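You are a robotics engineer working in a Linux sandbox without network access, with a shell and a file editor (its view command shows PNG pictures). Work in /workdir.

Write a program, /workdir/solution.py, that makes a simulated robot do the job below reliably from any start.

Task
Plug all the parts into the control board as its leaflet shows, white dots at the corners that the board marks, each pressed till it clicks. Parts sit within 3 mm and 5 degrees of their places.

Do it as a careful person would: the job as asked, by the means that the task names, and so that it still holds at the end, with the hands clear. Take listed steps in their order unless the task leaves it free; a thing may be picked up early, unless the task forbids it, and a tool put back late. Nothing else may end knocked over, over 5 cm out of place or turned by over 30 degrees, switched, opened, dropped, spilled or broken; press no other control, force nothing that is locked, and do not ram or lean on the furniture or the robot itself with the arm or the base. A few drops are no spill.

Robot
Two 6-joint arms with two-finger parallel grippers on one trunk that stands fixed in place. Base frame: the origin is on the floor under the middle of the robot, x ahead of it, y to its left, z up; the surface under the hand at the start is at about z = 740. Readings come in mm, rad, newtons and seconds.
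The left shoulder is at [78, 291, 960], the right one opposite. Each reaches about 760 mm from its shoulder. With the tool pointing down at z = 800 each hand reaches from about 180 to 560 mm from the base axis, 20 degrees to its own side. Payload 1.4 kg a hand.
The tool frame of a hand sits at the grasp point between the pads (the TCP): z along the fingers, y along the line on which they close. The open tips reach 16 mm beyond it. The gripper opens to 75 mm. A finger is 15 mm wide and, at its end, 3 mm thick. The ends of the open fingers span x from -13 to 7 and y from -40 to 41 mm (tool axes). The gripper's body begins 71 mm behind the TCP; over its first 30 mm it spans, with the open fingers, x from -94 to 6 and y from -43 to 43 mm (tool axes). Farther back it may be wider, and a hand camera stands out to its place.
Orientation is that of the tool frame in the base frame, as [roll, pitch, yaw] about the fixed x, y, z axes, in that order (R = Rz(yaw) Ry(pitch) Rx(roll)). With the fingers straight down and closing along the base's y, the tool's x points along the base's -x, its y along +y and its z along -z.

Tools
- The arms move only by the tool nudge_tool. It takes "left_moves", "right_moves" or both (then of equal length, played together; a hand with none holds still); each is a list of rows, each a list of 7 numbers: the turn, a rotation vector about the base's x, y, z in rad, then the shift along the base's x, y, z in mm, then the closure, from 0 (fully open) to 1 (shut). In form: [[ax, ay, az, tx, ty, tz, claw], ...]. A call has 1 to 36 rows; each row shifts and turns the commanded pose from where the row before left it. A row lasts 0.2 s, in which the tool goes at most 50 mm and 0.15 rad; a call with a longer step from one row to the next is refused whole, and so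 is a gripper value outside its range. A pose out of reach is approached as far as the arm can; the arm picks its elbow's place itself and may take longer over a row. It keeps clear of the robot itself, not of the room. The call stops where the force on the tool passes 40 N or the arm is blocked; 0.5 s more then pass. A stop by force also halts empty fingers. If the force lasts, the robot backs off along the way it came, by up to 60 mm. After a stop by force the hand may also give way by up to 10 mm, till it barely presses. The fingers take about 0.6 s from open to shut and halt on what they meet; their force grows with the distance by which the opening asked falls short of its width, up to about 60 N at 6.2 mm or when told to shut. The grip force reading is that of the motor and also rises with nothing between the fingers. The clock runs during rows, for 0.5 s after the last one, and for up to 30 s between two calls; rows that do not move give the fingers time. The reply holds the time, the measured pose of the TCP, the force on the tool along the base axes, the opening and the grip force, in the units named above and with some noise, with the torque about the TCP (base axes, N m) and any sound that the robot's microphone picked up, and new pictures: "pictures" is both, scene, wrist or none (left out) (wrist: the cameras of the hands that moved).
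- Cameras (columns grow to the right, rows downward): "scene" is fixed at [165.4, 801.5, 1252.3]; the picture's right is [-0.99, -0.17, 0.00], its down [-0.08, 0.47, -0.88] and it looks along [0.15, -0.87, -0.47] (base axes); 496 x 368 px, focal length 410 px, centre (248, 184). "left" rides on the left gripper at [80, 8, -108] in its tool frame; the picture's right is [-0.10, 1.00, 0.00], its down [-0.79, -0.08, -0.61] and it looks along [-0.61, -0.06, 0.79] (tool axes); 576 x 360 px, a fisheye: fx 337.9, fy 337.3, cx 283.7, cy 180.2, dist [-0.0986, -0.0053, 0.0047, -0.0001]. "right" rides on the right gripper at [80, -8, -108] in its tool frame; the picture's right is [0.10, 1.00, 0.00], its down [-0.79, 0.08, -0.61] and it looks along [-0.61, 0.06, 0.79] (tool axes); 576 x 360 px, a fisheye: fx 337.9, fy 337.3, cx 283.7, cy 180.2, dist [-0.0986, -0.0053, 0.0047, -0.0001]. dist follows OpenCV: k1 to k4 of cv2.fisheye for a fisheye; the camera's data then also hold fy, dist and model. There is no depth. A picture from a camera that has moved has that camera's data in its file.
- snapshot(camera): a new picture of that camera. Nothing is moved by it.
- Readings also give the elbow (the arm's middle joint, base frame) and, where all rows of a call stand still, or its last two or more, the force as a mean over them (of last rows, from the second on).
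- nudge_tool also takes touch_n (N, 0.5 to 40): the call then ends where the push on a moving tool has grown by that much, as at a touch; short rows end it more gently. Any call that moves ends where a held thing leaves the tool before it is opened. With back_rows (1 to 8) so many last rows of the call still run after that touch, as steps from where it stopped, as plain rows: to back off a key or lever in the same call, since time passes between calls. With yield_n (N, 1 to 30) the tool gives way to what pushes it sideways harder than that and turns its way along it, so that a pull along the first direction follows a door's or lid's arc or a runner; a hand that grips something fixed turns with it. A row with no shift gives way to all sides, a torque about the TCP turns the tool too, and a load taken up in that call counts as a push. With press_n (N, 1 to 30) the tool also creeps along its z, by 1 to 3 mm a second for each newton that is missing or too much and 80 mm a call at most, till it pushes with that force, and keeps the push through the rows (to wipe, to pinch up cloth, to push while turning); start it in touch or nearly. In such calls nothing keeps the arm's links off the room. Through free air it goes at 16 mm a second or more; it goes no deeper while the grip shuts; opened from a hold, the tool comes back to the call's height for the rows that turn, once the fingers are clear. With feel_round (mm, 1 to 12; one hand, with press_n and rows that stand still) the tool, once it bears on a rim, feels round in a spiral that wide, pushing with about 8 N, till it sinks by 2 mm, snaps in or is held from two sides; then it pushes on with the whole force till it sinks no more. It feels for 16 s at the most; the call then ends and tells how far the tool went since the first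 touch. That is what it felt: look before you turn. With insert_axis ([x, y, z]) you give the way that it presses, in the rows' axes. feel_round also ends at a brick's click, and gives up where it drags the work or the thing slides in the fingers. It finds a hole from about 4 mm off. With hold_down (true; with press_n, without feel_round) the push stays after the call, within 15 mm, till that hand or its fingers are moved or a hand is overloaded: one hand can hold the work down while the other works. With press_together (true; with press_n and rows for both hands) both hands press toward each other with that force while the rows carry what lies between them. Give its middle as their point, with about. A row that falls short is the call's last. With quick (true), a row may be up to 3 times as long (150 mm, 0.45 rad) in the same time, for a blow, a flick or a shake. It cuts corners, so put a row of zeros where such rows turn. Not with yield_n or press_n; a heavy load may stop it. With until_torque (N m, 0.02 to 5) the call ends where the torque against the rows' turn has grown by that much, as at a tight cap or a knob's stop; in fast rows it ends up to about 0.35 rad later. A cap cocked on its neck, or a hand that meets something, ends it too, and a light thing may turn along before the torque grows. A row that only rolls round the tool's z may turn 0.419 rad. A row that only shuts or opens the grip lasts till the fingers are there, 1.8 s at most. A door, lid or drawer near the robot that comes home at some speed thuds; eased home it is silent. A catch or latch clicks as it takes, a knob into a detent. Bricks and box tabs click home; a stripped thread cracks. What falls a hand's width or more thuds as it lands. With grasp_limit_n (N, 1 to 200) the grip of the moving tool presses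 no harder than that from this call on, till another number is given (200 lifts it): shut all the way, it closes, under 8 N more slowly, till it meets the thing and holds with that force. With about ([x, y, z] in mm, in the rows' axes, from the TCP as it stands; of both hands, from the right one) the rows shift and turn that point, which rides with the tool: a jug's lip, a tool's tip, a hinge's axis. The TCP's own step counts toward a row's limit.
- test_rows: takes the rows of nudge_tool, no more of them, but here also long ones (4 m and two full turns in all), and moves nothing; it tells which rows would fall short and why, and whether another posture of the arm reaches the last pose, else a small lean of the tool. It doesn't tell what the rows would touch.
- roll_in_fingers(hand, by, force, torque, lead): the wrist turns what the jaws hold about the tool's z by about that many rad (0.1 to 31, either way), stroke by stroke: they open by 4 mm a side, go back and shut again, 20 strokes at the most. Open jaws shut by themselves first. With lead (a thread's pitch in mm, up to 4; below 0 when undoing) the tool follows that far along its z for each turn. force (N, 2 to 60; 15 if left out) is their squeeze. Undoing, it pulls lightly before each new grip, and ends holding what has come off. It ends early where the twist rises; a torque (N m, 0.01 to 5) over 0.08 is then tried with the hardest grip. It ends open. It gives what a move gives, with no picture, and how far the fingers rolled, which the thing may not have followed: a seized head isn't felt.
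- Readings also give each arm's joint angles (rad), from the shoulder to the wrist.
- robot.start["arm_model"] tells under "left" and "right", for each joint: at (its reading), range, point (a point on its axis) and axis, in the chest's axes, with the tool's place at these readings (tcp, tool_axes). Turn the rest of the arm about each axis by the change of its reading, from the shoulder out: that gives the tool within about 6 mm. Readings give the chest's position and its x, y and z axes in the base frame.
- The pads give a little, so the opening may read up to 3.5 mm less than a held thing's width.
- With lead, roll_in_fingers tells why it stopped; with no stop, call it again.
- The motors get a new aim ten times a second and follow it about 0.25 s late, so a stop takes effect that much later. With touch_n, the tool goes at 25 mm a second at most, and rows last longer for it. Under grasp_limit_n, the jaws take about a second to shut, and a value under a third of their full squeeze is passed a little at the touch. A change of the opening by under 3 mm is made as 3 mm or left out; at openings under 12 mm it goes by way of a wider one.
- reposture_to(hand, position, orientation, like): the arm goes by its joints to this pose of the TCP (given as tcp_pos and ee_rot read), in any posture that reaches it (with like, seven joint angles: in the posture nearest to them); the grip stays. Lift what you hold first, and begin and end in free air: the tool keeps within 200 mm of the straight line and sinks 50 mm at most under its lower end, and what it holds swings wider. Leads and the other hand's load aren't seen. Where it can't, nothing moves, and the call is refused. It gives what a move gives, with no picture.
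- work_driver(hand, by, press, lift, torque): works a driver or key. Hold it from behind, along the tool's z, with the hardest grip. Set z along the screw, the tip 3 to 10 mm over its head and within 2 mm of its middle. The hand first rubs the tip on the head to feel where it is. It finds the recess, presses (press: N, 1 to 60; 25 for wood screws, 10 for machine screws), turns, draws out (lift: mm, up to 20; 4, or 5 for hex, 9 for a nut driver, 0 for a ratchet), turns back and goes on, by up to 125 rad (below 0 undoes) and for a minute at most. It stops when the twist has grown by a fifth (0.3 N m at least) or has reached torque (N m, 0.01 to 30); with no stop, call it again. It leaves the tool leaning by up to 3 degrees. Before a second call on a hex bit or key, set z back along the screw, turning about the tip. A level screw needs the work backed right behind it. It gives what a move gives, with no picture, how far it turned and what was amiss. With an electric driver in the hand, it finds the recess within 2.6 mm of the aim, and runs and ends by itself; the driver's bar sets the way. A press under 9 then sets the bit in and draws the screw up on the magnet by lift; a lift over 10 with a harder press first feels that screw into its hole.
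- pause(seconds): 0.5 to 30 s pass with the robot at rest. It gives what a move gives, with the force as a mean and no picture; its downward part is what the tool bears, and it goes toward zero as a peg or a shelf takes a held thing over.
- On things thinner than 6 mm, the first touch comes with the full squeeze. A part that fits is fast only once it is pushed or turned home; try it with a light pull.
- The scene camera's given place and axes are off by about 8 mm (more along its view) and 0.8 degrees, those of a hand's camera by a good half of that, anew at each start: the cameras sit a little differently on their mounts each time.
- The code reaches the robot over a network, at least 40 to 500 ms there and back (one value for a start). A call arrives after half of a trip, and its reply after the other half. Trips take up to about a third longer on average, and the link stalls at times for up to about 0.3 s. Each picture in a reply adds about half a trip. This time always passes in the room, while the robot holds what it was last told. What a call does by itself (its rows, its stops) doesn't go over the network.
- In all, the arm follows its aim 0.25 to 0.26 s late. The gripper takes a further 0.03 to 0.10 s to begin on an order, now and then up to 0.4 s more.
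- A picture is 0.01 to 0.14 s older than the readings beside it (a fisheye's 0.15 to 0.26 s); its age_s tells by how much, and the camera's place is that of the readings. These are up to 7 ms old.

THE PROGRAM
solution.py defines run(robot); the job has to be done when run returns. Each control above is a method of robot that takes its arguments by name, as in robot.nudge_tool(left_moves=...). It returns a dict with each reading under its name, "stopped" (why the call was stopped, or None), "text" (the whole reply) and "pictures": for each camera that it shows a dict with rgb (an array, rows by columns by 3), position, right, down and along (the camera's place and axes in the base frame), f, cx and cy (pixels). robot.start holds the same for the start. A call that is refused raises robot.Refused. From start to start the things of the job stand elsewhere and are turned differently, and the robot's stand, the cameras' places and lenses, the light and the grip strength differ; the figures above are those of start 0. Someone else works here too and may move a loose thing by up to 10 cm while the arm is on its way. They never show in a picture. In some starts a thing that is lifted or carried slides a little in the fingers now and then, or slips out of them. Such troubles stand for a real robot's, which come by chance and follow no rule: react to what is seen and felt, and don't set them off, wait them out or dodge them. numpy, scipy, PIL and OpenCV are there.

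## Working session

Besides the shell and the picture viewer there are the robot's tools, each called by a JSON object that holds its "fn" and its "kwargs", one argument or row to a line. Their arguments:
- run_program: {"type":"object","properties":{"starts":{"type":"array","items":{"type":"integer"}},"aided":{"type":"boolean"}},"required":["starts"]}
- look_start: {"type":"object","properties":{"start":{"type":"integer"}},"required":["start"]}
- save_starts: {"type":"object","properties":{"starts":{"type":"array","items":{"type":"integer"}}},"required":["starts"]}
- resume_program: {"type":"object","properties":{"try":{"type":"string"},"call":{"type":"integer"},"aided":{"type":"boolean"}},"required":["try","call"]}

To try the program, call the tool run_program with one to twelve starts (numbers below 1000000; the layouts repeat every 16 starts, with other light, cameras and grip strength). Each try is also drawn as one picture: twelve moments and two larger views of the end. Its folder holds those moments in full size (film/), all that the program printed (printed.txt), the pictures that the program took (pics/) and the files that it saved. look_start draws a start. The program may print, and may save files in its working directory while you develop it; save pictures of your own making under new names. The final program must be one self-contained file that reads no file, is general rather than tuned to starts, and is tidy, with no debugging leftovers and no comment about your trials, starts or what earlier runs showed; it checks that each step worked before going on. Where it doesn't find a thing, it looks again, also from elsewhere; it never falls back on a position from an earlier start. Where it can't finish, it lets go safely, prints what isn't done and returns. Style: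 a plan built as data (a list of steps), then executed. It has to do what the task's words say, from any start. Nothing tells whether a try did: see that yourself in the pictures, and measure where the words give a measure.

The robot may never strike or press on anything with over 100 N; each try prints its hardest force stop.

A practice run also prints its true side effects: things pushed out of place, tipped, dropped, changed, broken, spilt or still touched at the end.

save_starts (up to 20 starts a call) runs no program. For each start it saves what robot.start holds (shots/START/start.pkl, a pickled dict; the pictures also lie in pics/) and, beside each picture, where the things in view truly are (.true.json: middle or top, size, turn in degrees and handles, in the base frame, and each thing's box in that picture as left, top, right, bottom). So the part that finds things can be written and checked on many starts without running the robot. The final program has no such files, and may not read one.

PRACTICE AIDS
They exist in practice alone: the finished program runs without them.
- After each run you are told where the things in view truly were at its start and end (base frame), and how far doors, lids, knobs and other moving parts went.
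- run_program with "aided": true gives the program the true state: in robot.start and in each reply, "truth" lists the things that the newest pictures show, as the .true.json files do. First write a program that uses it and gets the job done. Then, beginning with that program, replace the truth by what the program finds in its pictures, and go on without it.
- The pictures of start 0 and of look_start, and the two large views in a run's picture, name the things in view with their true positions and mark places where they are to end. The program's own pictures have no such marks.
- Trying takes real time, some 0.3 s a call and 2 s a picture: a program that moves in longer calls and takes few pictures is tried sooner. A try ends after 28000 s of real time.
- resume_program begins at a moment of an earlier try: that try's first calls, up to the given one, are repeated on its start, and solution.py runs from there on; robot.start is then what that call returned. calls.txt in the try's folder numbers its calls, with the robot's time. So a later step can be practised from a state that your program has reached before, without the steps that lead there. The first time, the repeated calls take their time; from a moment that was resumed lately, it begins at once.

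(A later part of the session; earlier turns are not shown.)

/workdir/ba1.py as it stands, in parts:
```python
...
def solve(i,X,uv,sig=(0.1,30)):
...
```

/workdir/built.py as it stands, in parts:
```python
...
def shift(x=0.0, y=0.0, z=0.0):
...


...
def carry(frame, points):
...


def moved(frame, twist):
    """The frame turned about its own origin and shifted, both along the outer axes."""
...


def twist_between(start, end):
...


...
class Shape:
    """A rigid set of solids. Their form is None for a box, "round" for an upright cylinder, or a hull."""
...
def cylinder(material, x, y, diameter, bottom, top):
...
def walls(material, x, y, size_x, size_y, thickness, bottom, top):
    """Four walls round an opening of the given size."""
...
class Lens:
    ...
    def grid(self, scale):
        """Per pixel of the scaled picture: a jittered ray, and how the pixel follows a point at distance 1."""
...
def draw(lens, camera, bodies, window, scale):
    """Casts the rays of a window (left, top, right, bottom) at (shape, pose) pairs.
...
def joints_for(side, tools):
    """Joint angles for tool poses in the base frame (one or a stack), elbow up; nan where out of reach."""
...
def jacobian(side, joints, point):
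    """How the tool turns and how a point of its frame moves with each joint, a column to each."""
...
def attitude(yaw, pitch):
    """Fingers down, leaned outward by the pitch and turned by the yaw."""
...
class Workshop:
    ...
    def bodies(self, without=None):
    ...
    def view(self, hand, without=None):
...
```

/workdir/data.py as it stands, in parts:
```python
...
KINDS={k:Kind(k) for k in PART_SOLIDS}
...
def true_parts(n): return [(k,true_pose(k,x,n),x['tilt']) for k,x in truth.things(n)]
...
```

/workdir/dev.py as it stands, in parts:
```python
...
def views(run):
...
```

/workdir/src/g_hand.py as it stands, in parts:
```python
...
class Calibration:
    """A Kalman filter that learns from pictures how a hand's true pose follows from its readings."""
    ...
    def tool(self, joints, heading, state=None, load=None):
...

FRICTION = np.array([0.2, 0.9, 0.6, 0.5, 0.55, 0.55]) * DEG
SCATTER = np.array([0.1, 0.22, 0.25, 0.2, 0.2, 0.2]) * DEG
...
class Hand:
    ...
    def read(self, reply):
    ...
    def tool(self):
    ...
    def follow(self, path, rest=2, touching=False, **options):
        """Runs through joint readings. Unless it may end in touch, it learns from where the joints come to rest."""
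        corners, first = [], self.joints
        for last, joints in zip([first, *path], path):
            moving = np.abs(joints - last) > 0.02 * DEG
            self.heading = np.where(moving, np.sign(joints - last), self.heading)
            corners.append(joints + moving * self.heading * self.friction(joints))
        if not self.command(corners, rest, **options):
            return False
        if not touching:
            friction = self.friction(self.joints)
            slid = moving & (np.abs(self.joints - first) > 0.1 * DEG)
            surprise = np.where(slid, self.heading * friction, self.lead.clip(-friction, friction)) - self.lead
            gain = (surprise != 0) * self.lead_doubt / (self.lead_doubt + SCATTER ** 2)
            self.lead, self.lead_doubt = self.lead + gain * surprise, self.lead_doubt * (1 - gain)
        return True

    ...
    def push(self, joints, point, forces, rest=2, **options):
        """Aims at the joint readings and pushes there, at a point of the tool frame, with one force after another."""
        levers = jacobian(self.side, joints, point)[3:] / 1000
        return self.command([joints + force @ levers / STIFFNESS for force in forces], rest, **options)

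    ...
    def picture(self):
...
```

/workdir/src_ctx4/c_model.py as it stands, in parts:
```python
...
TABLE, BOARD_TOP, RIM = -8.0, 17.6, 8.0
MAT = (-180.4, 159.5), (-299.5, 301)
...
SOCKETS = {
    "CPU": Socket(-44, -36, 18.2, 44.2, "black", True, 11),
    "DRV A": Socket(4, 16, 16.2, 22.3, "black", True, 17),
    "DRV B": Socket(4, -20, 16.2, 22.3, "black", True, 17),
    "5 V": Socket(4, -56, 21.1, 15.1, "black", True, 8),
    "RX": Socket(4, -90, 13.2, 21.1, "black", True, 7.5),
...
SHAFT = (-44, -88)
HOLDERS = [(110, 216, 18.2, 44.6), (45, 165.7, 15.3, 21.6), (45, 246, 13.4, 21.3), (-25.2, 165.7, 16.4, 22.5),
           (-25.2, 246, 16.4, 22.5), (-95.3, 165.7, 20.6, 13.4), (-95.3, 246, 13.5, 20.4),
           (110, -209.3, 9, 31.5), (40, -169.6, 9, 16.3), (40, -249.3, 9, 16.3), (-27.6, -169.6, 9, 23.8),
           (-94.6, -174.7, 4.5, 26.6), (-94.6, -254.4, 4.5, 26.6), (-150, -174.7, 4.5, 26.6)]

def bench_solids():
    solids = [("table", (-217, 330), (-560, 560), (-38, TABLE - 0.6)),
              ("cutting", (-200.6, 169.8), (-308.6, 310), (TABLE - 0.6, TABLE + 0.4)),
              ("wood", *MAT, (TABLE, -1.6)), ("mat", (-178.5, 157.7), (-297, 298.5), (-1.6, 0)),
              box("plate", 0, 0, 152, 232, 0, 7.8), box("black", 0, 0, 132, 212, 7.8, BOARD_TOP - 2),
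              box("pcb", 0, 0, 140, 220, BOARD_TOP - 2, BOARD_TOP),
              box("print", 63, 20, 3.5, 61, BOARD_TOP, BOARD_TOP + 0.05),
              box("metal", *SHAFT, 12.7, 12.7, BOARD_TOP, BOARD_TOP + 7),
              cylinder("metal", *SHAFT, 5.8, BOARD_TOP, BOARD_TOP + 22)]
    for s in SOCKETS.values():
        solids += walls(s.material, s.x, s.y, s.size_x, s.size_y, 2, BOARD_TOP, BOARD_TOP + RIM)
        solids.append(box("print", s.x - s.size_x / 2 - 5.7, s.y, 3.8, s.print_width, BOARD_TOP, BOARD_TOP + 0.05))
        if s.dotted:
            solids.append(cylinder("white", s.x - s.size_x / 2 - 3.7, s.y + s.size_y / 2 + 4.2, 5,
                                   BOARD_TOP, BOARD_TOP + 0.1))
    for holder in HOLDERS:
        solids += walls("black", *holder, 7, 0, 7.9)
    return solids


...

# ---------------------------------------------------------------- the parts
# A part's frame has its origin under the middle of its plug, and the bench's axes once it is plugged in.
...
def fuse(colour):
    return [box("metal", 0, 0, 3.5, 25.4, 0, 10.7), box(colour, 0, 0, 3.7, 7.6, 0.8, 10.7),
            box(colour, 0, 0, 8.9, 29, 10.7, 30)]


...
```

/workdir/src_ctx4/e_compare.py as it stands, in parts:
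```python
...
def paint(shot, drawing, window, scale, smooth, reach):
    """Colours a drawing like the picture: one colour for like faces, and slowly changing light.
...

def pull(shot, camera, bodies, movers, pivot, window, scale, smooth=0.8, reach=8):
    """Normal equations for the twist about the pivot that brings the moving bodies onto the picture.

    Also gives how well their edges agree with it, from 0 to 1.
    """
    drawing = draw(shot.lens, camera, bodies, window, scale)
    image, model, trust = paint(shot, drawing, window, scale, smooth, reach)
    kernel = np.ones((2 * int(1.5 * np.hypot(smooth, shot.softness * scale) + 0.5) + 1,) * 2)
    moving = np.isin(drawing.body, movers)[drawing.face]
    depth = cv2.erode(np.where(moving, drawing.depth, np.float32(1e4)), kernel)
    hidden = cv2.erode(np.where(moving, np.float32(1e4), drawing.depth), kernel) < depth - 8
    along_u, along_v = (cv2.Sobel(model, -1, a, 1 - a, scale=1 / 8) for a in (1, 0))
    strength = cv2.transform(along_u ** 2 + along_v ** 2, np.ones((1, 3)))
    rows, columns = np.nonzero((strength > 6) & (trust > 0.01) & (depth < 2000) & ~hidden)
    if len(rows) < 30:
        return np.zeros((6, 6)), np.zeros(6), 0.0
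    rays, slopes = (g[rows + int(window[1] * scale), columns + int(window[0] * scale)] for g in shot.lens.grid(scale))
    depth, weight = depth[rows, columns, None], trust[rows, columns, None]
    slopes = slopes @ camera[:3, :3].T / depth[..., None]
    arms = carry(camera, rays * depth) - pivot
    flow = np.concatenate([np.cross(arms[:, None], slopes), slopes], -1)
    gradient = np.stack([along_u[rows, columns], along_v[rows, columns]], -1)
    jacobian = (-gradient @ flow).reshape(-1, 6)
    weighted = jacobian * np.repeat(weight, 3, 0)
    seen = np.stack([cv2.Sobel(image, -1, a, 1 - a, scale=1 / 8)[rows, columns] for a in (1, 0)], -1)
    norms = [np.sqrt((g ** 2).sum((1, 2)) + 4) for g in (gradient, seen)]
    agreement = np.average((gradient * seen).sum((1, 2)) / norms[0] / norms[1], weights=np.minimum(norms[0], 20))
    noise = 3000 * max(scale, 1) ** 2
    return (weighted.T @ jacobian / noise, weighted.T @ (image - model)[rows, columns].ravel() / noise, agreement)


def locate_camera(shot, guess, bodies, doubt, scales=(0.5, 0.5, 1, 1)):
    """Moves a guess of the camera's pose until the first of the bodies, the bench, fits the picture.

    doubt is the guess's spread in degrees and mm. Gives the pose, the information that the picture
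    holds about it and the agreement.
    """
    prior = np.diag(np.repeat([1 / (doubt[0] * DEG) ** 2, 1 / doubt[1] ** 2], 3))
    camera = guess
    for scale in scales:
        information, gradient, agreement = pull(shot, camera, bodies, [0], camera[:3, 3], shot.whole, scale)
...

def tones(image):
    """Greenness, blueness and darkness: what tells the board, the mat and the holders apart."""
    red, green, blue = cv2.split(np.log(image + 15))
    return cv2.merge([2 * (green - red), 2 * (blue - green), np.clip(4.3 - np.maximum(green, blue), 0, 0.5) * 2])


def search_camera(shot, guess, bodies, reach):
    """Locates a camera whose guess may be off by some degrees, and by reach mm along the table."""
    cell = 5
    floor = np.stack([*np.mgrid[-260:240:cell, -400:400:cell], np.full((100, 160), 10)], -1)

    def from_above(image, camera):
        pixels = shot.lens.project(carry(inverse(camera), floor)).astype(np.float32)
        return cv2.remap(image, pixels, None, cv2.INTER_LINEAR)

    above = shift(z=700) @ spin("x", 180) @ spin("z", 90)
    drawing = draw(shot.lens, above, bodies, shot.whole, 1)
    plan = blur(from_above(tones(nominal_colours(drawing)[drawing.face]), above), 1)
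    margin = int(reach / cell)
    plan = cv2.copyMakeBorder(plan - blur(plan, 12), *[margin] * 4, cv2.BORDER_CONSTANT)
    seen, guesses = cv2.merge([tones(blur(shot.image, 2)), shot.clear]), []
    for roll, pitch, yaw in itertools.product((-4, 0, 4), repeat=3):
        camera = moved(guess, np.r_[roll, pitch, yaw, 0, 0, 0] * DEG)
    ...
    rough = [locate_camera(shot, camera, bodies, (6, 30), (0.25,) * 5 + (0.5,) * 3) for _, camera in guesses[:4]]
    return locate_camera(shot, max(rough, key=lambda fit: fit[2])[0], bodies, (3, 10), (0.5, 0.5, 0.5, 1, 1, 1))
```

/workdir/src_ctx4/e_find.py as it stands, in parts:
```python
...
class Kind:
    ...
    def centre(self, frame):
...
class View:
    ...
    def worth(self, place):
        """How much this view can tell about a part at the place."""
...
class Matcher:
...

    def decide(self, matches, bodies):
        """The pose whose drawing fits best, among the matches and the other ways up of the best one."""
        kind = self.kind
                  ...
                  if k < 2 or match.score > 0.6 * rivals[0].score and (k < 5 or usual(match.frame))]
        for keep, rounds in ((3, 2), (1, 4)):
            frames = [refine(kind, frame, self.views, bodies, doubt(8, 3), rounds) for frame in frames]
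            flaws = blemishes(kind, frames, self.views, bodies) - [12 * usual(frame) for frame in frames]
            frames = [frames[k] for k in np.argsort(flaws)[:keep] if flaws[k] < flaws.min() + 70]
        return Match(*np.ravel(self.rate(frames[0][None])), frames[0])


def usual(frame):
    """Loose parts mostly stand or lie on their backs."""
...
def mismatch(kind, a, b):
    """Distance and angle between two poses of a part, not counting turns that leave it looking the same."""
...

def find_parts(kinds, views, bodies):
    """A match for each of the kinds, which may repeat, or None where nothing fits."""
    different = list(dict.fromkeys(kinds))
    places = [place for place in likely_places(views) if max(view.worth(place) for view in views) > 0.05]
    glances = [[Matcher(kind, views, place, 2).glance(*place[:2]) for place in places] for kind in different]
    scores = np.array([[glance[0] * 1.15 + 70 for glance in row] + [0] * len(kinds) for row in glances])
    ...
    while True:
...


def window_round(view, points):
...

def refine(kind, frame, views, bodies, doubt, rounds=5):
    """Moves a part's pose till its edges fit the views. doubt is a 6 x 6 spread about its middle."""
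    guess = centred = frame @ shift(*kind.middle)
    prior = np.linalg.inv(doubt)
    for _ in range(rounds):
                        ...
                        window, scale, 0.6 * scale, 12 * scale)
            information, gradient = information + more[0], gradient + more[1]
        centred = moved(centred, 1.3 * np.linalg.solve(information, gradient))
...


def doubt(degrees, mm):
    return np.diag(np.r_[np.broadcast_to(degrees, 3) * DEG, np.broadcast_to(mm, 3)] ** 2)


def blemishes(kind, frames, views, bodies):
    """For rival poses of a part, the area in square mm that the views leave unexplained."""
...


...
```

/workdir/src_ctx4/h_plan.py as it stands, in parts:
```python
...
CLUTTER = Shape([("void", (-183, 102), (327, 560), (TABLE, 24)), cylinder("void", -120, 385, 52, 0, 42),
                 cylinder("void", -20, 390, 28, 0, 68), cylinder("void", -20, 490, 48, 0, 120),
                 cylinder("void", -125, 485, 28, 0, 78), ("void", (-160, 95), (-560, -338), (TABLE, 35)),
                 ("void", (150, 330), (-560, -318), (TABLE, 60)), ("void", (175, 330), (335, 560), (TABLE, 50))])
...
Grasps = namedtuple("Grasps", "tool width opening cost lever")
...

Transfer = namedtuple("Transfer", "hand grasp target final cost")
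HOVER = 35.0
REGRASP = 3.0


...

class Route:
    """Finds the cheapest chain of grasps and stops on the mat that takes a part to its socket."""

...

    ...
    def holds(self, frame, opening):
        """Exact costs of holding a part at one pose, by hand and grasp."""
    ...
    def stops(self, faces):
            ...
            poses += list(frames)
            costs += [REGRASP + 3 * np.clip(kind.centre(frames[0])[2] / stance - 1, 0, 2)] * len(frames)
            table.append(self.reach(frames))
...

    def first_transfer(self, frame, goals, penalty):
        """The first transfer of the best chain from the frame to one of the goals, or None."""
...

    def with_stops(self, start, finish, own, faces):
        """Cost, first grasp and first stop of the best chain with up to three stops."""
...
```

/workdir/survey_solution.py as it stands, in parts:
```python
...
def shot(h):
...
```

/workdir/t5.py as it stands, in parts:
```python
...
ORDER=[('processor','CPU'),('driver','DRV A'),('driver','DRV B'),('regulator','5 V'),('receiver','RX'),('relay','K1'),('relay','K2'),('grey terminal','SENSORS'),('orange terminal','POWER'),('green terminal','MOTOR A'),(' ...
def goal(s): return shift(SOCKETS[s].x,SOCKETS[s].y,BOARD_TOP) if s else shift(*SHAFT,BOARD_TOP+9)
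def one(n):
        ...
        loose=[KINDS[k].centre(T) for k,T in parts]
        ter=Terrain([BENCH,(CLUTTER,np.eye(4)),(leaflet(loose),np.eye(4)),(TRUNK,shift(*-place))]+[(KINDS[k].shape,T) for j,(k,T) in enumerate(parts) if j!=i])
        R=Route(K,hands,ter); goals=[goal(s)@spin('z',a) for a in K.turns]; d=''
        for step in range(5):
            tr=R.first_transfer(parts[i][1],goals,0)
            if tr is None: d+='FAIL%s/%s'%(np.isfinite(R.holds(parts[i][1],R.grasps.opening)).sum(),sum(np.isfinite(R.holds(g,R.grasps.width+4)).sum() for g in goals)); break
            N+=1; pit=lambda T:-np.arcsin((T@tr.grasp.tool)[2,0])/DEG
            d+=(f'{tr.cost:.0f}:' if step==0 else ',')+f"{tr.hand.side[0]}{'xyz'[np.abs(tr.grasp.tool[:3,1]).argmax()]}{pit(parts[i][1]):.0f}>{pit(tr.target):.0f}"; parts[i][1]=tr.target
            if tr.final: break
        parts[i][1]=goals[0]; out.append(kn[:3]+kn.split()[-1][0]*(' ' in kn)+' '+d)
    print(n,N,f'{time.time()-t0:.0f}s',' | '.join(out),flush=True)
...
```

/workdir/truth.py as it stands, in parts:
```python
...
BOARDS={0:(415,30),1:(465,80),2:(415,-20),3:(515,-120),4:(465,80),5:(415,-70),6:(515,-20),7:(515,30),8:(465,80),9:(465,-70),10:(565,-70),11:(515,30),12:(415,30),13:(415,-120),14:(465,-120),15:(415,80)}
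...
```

```bash
cd /workdir; export OMP_NUM_THREADS=1 OPENBLAS_NUM_THREADS=1; python3 - <<'EOF'
def sub(f,*pairs):
    s=open(f).read()
    for a,b in zip(pairs[::2],pairs[1::2]):
        assert s.count(a)==1,(f,a,s.count(a)); s=s.replace(a,b)
    open(f,'w').write(s)
def cut(f,a,b,new):
    s=open(f).read(); i=s.index(a); j=s.index(b,i) if b else len(s); open(f,'w').write(s[:i]+new+s[j:])
open('ed.py','w').write('''def sub(f,*pairs):
    s=open(f).read()
    for a,b in zip(pairs[::2],pairs[1::2]):
        assert s.count(a)==1,(f,a,s.count(a)); s=s.replace(a,b)
    open(f,'w').write(s)
def cut(f,a,b,new):
    s=open(f).read(); i=s.index(a); j=s.index(b,i) if b else len(s); open(f,'w').write(s[:i]+new+s[j:])
''')
cut('src/c_model.py','def bench_solids','# ---------------------------------------------------------------- the parts','''def board_solids():
    solids = [box("plate", 0, 0, 152, 232, 0, 7.8), box("black", 0, 0, 132, 212, 7.8, BOARD_TOP - 2),
              box("pcb", 0, 0, 140, 220, BOARD_TOP - 2, BOARD_TOP),
              box("print", 63, 20, 3.5, 61, BOARD_TOP, BOARD_TOP + 0.05),
              box("metal", *SHAFT, 12.7, 12.7, BOARD_TOP, BOARD_TOP + 7),
              cylinder("metal", *SHAFT, 5.8, BOARD_TOP, BOARD_TOP + 22)]
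    for s in SOCKETS.values():
        solids += walls(s.material, s.x, s.y, s.size_x, s.size_y, 2, BOARD_TOP, BOARD_TOP + RIM)
        solids.append(box("print", s.x - s.size_x / 2 - 5.7, s.y, 3.8, s.print_width, BOARD_TOP, BOARD_TOP + 0.05))
        if s.dotted:
            solids.append(cylinder("white", s.x - s.size_x / 2 - 3.7, s.y + s.size_y / 2 + 4.2, 5,
                                   BOARD_TOP, BOARD_TOP + 0.1))
    return solids


BOARD = Shape(board_solids())
BENCH = Shape([("table", (-217, 330), (-560, 560), (-38, TABLE - 0.6)),
               ("cutting", (-200.6, 169.8), (-308.6, 310), (TABLE - 0.6, TABLE + 0.4)),
               ("wood", *MAT, (TABLE, -1.6)), ("mat", (-178.5, 157.7), (-297, 298.5), (-1.6, 0))]
              + [wall for holder in HOLDERS for wall in walls("black", *holder, 7, 0, 7.9)])

# Where a part sits on the board, and how far above that it first touches.
Seat = namedtuple("Seat", "frame mouth")
SEATS = {label: Seat(shift(s.x, s.y, BOARD_TOP), RIM) for label, s in SOCKETS.items()}
SEATS["shaft"] = Seat(shift(*SHAFT, BOARD_TOP + 11.5), 10.5)


''')
sub('src/c_model.py','box(colour, 0, 0, 8.9, 29, 10.7, 30)]','box(colour, 0, 0, 8.9, 29, 10.7, 30), box("metal", 0, 0, 4.6, 7, 30, 30.05)]')
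cut('src/e_compare.py','def pull(','def tones(','''def pull(shot, camera, bodies, movers, pivot, window, scale, smooth=0.8, reach=8):
    """For each moving body, normal equations for the twist about the pivot that brings it onto the picture.

    Also gives how well their edges agree with it, from 0 to 1.
    """
    drawing = draw(shot.lens, camera, bodies, window, scale)
    image, model, trust = paint(shot, drawing, window, scale, smooth, reach)
    kernel = np.ones((2 * int(1.5 * np.hypot(smooth, shot.softness * scale) + 0.5) + 1,) * 2)
    groups = [drawing.body == mover for mover in movers] + [~np.isin(drawing.body, movers)]
    *depths, others = (cv2.erode(np.where(group[drawing.face], drawing.depth, np.float32(1e4)), kernel) for group in groups)
    depth = functools.reduce(np.minimum, depths)
    along_u, along_v = (cv2.Sobel(model, -1, a, 1 - a, scale=1 / 8) for a in (1, 0))
    strength = cv2.transform(along_u ** 2 + along_v ** 2, np.ones((1, 3)))
    rows, columns = np.nonzero((strength > 6) & (trust > 0.01) & (depth < 2000) & (others > depth - 8))
    if len(rows) < 30:
        return np.zeros((len(movers), 6, 6)), np.zeros((len(movers), 6)), 0.0
    rays, slopes = (g[rows + int(window[1] * scale), columns + int(window[0] * scale)] for g in shot.lens.grid(scale))
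    depth, owner = depth[rows, columns, None], np.argmin([layer[rows, columns] for layer in depths], 0)
    slopes = slopes @ camera[:3, :3].T / depth[..., None]
    arms = carry(camera, rays * depth) - pivot
    flow = np.concatenate([np.cross(arms[:, None], slopes), slopes], -1)
    gradient = np.stack([along_u[rows, columns], along_v[rows, columns]], -1)
    effects = (-gradient @ flow).reshape(-1, 6)
    weighted = np.array([effects.T * np.repeat(trust[rows, columns] * (owner == k), 3) for k in range(len(movers))])
    weighted /= 3000 * max(scale, 1) ** 2
    seen = np.stack([cv2.Sobel(image, -1, a, 1 - a, scale=1 / 8)[rows, columns] for a in (1, 0)], -1)
    norms = [np.sqrt((g ** 2).sum((1, 2)) + 4) for g in (gradient, seen)]
    agreement = np.average((gradient * seen).sum((1, 2)) / norms[0] / norms[1], weights=np.minimum(norms[0], 20))
    return weighted @ effects, weighted @ (image - model)[rows, columns].ravel(), agreement


def doubt(degrees, mm):
    """The spread of a twist."""
    return np.diag(np.r_[np.broadcast_to(degrees, 3) * DEG, np.broadcast_to(mm, 3)] ** 2)


Fix = namedtuple("Fix", "agreement camera board information")
SLIDE = [2, 3, 4]


def slid(frame, step):
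    """The frame turned about its upright axis and shifted along the table."""
    return moved(frame, np.eye(6)[:, SLIDE] @ step)


def locate_camera(shot, guess, bodies, spread, scales):
    """Moves guesses of the poses of the camera and the board till the first two bodies, bench and board, fit.

    spread is that of the camera's guess in degrees and mm. The information is about both poses.
    """
    camera, board = guess, bodies[1][1]
    prior, sliding = np.zeros((9, 9)), np.zeros((9, 9))
    prior[:6, :6], sliding[6:, 6:] = np.linalg.inv(doubt(*spread)), np.diag([0.2 * DEG, 0.5, 0.5] ** np.full(3, -2.0))
    for scale in scales:
        normals, pulls, agreement = pull(shot, camera, [bodies[0], (BOARD, board), *bodies[2:]], [0, 1],
                                         camera[:3, 3], shot.whole, scale)
        links = np.array([np.c_[-np.eye(6), np.eye(6)[:, SLIDE] * k] for k in (0, 1)])
        links[1, 3:, 6] = np.cross((0, 0, 1), camera[:3, 3] - board[:3, 3])
        information = np.einsum("kia,kij,kjb->ab", links, normals, links) + sliding
        away = np.r_[twist_between(guess, camera), twist_between(bodies[1][1], board)[SLIDE]]
        step = np.linalg.solve(information + prior, np.einsum("kia,ki->a", links, pulls) - (prior + sliding) @ away)
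        camera, board = moved(camera, step[:6] * (1.5 if scale < 1 else 1.15)), slid(board, step[6:])
    return Fix(agreement, camera, board, information)


''')
sub('src/e_compare.py','return locate_camera(shot, max(rough, key=lambda fit: fit[2])[0], bodies','return locate_camera(shot, max(rough, key=lambda fix: fix.agreement).camera, bodies')
cut('src/e_find.py','def doubt(','def blemishes(','''def agreement(kind, frame, view, bodies):
    """How well the edges in a view bear out a part's pose, from 0 to 1."""
    return pull(view.shot, view.camera, bodies + [(kind.shape, frame)], [len(bodies)], frame[:3, 3],
                window_round(view, carry(frame, kind.corners)), 2, 1.2, 24)[2]


''')
sub('src/e_find.py','information + more[0], gradient + more[1]','information + more[0][0], gradient + more[1][0]',
 'def refine(kind, frame, views, bodies, doubt, rounds=5):\n    """Moves a part\'s pose till its edges fit the views. doubt is a 6 x 6 spread about its middle."""','def refine(kind, frame, views, bodies, spread, rounds=5):\n    """Moves a part\'s pose till its edges fit the views. spread is the pose\'s, about the part\'s middle."""',
 'np.linalg.inv(doubt)','np.linalg.inv(spread)',
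 '''def find_parts(kinds, views, bodies):
    """A match for each of the kinds, which may repeat, or None where nothing fits."""''','''def find_parts(kinds, views, bodies, taken):
    """A match for each of the kinds, which may repeat, or None where nothing fits away from the taken places."""''',
 '''if max(view.worth(place) for view in views) > 0.05]''','''if max(view.worth(place) for view in views) > 0.05
              and all(np.linalg.norm((place - other)[:2]) > 14 for other in taken)]''',
 '''    def decide(self, matches, bodies):
        """The pose whose drawing fits best, among the matches and the other ways up of the best one."""''','''    def decide(self, matches, bodies, known=None):
        """The pose whose drawing fits best, among the matches and the other ways up of the best one.

        Where the views hardly tell them apart, one like the known pose wins.
        """''',
 '''        for keep, rounds in ((3, 2), (1, 4)):''','''        frames += [] if known is None else [known]
        for keep, rounds in ((3, 2), (1, 4)):''',
 '''            flaws = blemishes(kind, frames, self.views, bodies) - [12 * usual(frame) for frame in frames]''','''            flaws = blemishes(kind, frames, self.views, bodies) - [
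                12 * usual(frame) + 15 * (known is not None and mismatch(kind, frame, known)[1] < 30) for frame in frames]''')
sub('src/g_hand.py','''            moving = np.abs(joints - last) > 0.02 * DEG
            self.heading = np.where(moving, np.sign(joints - last), self.heading)
''','''            stepping = np.abs(joints - last) > 0.02 * DEG
            self.heading, moving = np.where(stepping, np.sign(joints - last), self.heading), moving | stepping
''','corners, first = [], self.joints','corners, first, moving = [], self.joints, np.zeros(6, bool)',
'''            slid = moving & (np.abs(self.joints - first) > 0.1 * DEG)
            surprise = np.where(slid, self.heading * friction, self.lead.clip(-friction, friction)) - self.lead''','''            moving &= np.abs(self.joints - first) > 0.1 * DEG
            surprise = np.where(moving, self.heading * friction, self.lead.clip(-friction, friction)) - self.lead''',
'[0.2, 0.9, 0.6, 0.5, 0.55, 0.55]','[0.2, 0.95, 0.6, 0.5, 0.55, 0.55]',
'levers = jacobian(self.side, joints, point)[3:] / 1000','levers = jacobian(self.side, joints + self.calibration.state[Calibration.OFFSET], point)[3:] / 1000')
sub('src/h_plan.py','Transfer = namedtuple("Transfer", "hand grasp target final cost")','Transfer = namedtuple("Transfer", "hand grasp skew target final cost")',
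'REGRASP = 3.0','REGRASP = 3.0\nSKEWS = (0, 8, -8, 16, -16, 24, -24, 32, -32, 40, -40)',
'''class Route:''','''def skewed(kind, frame, degrees):
    """The pose of a part that closing fingers have turned about the upright through its middle."""
    return moved(frame @ shift(*kind.middle), np.array([0, 0, degrees * DEG, 0, 0, 0])) @ shift(*-kind.middle)


class Route:''',
'3 * np.clip(kind.centre(frames[0])[2] / stance - 1, 0, 2)','4 * np.clip(kind.centre(frames[0])[2] / stance - 1, 0, 2) ** 2')
cut('src/h_plan.py','    def first_transfer(','    def with_stops(','''    def picks(self, frame):
        """By hand and grasp: the cost of picking the part up, the turn that the fingers give it, and their opening.

        They turn it only where no grasp as it lies is an easy one.
        """
        costs, openings = [], []
        for skew in SKEWS:
            turned = skewed(self.kind, frame, skew)
            tools = turned @ self.grasps.tool
            across = ((carry(frame, self.kind.corners) - tools[:, None, :3, 3]) @ tools[:, :3, 1:2])[..., 0]
            openings.append(np.maximum(2 * np.abs(across).max(1) + 7, self.grasps.opening))
            costs.append(self.holds(turned, openings[-1]) + (1.5 + abs(skew) / 10) * (skew != 0))
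            if np.min(costs) < 1.5:
                break
        best, each = np.argmin(costs, 0), np.arange(len(costs[0]))
        return np.min(costs, 0), np.array(SKEWS)[best], np.tile(openings, len(self.hands))[best, each]

    def first_transfer(self, frame, goals, flops):
        """The first transfer of the best chain from the frame to one of the goals, or None.

        Grasps like those of the transfers that flopped cost more.
        """
        grasps, count = self.grasps, len(self.grasps.cost)
        own = np.float32([grasps.cost + sum(1.2 * (flop.hand is hand) * (grasps.tool[:, :3, 2] @ flop.grasp.tool[:3, 2] > 0.96)
                                            * (grasps.tool[:, :3, 1] @ flop.grasp.tool[:3, 1] > 0.9) for flop in flops)
                          for hand in self.hands]).ravel()
        start, skews, openings = self.picks(frame)
        pressing = 0.12 * grasps.lever + 1.2 * (1 + grasps.tool[:, 2, 2]) + grasps.cost
        endings = np.array([self.holds(goal, grasps.width + 4) for goal in goals]) + np.tile(pressing, len(self.hands))
        finish = np.float32(endings.min(0) + own)
        best = (start + finish).argmin()
        total, target = start[best] + finish[best], None
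        for faces in (("upright", "back"), ("upright", "back", "front", "left", "right")):
            if total > (finish.min() + start.min() + REGRASP + 0.5 if len(faces) == 2 else 22):
                total, best, target = min((total, best, target), self.with_stops(start, finish, own, faces),
                                          key=lambda option: option[0])
        if total == np.inf:
            return None
        grasp = Grasps(*(column[best % count] for column in grasps))._replace(opening=openings[best])
        return Transfer(self.hands[best // count], grasp, skews[best],
                        goals[endings[:, best].argmin()] if target is None else target, target is None, total)

''')
sub('t5.py',"def goal(s): return shift(SOCKETS[s].x,SOCKETS[s].y,BOARD_TOP) if s else shift(*SHAFT,BOARD_TOP+9)","def goal(s): return SEATS[s or 'shaft'].frame","[BENCH,(CLUTTER","[(BENCH,np.eye(4)),(BOARD,np.eye(4)),(CLUTTER","goals,0)","goals,[])",
"""{pit(tr.target):.0f}"; parts""","""{pit(tr.target):.0f}"+(f'~{tr.skew}' if tr.skew else '')+('^' if not tr.final and 'fuse' in kn and tr.target[2,2]>.9 else ''); parts""",
"out.append(kn[:3]+kn.split()[-1][0]*(' ' in kn)+' '+d)","out+=[kn[:3]+kn.split()[-1][0]*(' ' in kn)+' '+d]*('~' in d or 'F' in d or '^' in d or float(d.split(':')[0])>12.4)")
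EOF
time python3 t5.py
```

```text
[1404, 1396, 1596, 1581, 1594, 1594, 1606, 1592, 1192, 1192, 1192, 1668] 11.492448806762695 198
1 30 13s 
0 30 20s 
3 29 11s gref FAIL0/131
4 30 9s 
2 33 28s redf 21:ly50>-40^,lx0>0
6 23 11s orat FAIL0/56 | gret 13:ly42>45~-8,ry50>-40,ry40>40 | redf FAIL0/148
5 28 14s 
7 28 8s gref 12:ly45>45~-24,ly-40>50
8 30 15s 
9 26 14s dri FAIL1/84
11 25 12s orat FAIL1/54 | gref 21:ry44>-45^,lx-15>-15
10 29 17s reg 16:ly50>50~-40,ry20>20 | rec FAIL0/91 | gret 13:ry43>45~-8,ry-35>55,ly40>40
12 30 28s 
13 30 30s 
14 32 20s 
15 33 22s 
real	2m31.153s
user	4m40.101s
sys	0m1.557s
```

```bash
cd /workdir; export OMP_NUM_THREADS=1 OPENBLAS_NUM_THREADS=1; cat > t11.py <<'EOF'
from data import *
from types import SimpleNamespace as NS
for n in range(16):
    place=np.r_[truth.BOARDS[n],748.]; out=[]
    for k,T,tilt in true_parts(n):
        c=KINDS[k].centre(T); d=min(np.linalg.norm((c+place-SHOULDER[s])[:2]) for s in SIDE)
        if d>590 or c[0]<-178 or c[0]>150 or abs(c[1])>295: out.append(f'{k} {c.round()} x{c[0]+place[0]:.0f} d{d:.0f} t{tilt}')
    print(n,place[:2],'; '.join(out).replace('. ',' ').replace('  ',' '))
for pitch in (30,40,45,50,55,60):
    print(pitch,max(r for r in range(500,760) if joints_for('left',shift(60+r,300,752)@attitude(0,pitch)@shift(z=-13))[2]>.35),end='; ')
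EOF
python3 t11.py
```

```text
0 [415.  30.] driver [-202 286  3.] x213 d154 t97; knob [-190 163  4.] x225 d197 t29
1 [465.  80.] receiver [184 264  2.] x649 d591 t90
2 [415. -20.] processor [182 274  1.] x597 d539 t86; relay [-189 292  4.] x226 d168 t90
3 [ 515. -120.] driver [-192 231  3.] x323 d324 t115; green fuse [143 15  4.] x658 d629 t90; processor [116 66  9.] x631 d622 t0; receiver [142 112 10.] x657 d665 t0; relay [149 214  8.] x664 d638 t90
4 [465.  80.] driver [-196  87  0.] x269 d248 t90; grey terminal [133 -89  8.] x598 d612 t90; relay [-46 306  6.] x419 d369 t112
5 [415. -70.] relay [134 296  8.] x549 d495 t90
6 [515. -20.] driver [-188 140  5.] x327 d322 t96; green terminal [141 74  8.] x656 d645 t90; orange fuse [-195 -243  0.] x320 d263 t88; orange terminal [ 176 -246  3.] x691 d632 t111; red fuse [129 -22  4.] x644 d638 t90; regulator [-191 276  5.] x324 d268 t35
7 [515.  30.] driver [140 204  8.] x655 d599 t90; green fuse [134 31  4.] x649 d636 t90; receiver [144 145 10.] x659 d612 t0; regulator [148 317  1.] x663 d605 t0
8 [465.  80.] regulator [ 146 -108  10.] x611 d614 t0
9 [465. -70.] driver [-192 245  0.] x273 d247 t100; red fuse [-190  35  1.] x275 d341 t90
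10 [565. -70.] driver [114 119  8.] x679 d668 t90; green fuse [-190 116  1.] x375 d405 t90; green terminal [ 138 -270  8.] x703 d644 t90; processor [-188 209  7.] x377 d356 t21; receiver [126  3 10.] x691 d673 t0; regulator [129 74  9.] x694 d700 t0
11 [515.  30.] driver [-103 311  3.] x412 d354 t90; driver [139 238  8.] x654 d595 t90; green fuse [ 108 -149  4.] x623 d591 t90; knob [-190 240  4.] x325 d267 t28; orange terminal [ 173 -276  3.] x688 d630 t112; receiver [112 69 10.] x627 d602 t0; regulator [-201  29  0.] x314 d350 t82
12 [415.  30.] orange terminal [ 155 -287  8.] x570 d512 t90; relay [-190  42  4.] x225 d281 t90
13 [ 415. -120.] orange fuse [-189  52  0.] x226 d285 t103
14 [ 465. -120.] green terminal [ 154 -279  8.] x619 d568 t90; regulator [-123 312  3.] x342 d302 t82
15 [415.  80.] green fuse [-189 -37  2.] x226 d306 t94; processor [167 250  8.] x582 d523 t18
30 622; 40 664; 45 683; 50 701; 55 717; 60 731; 
```

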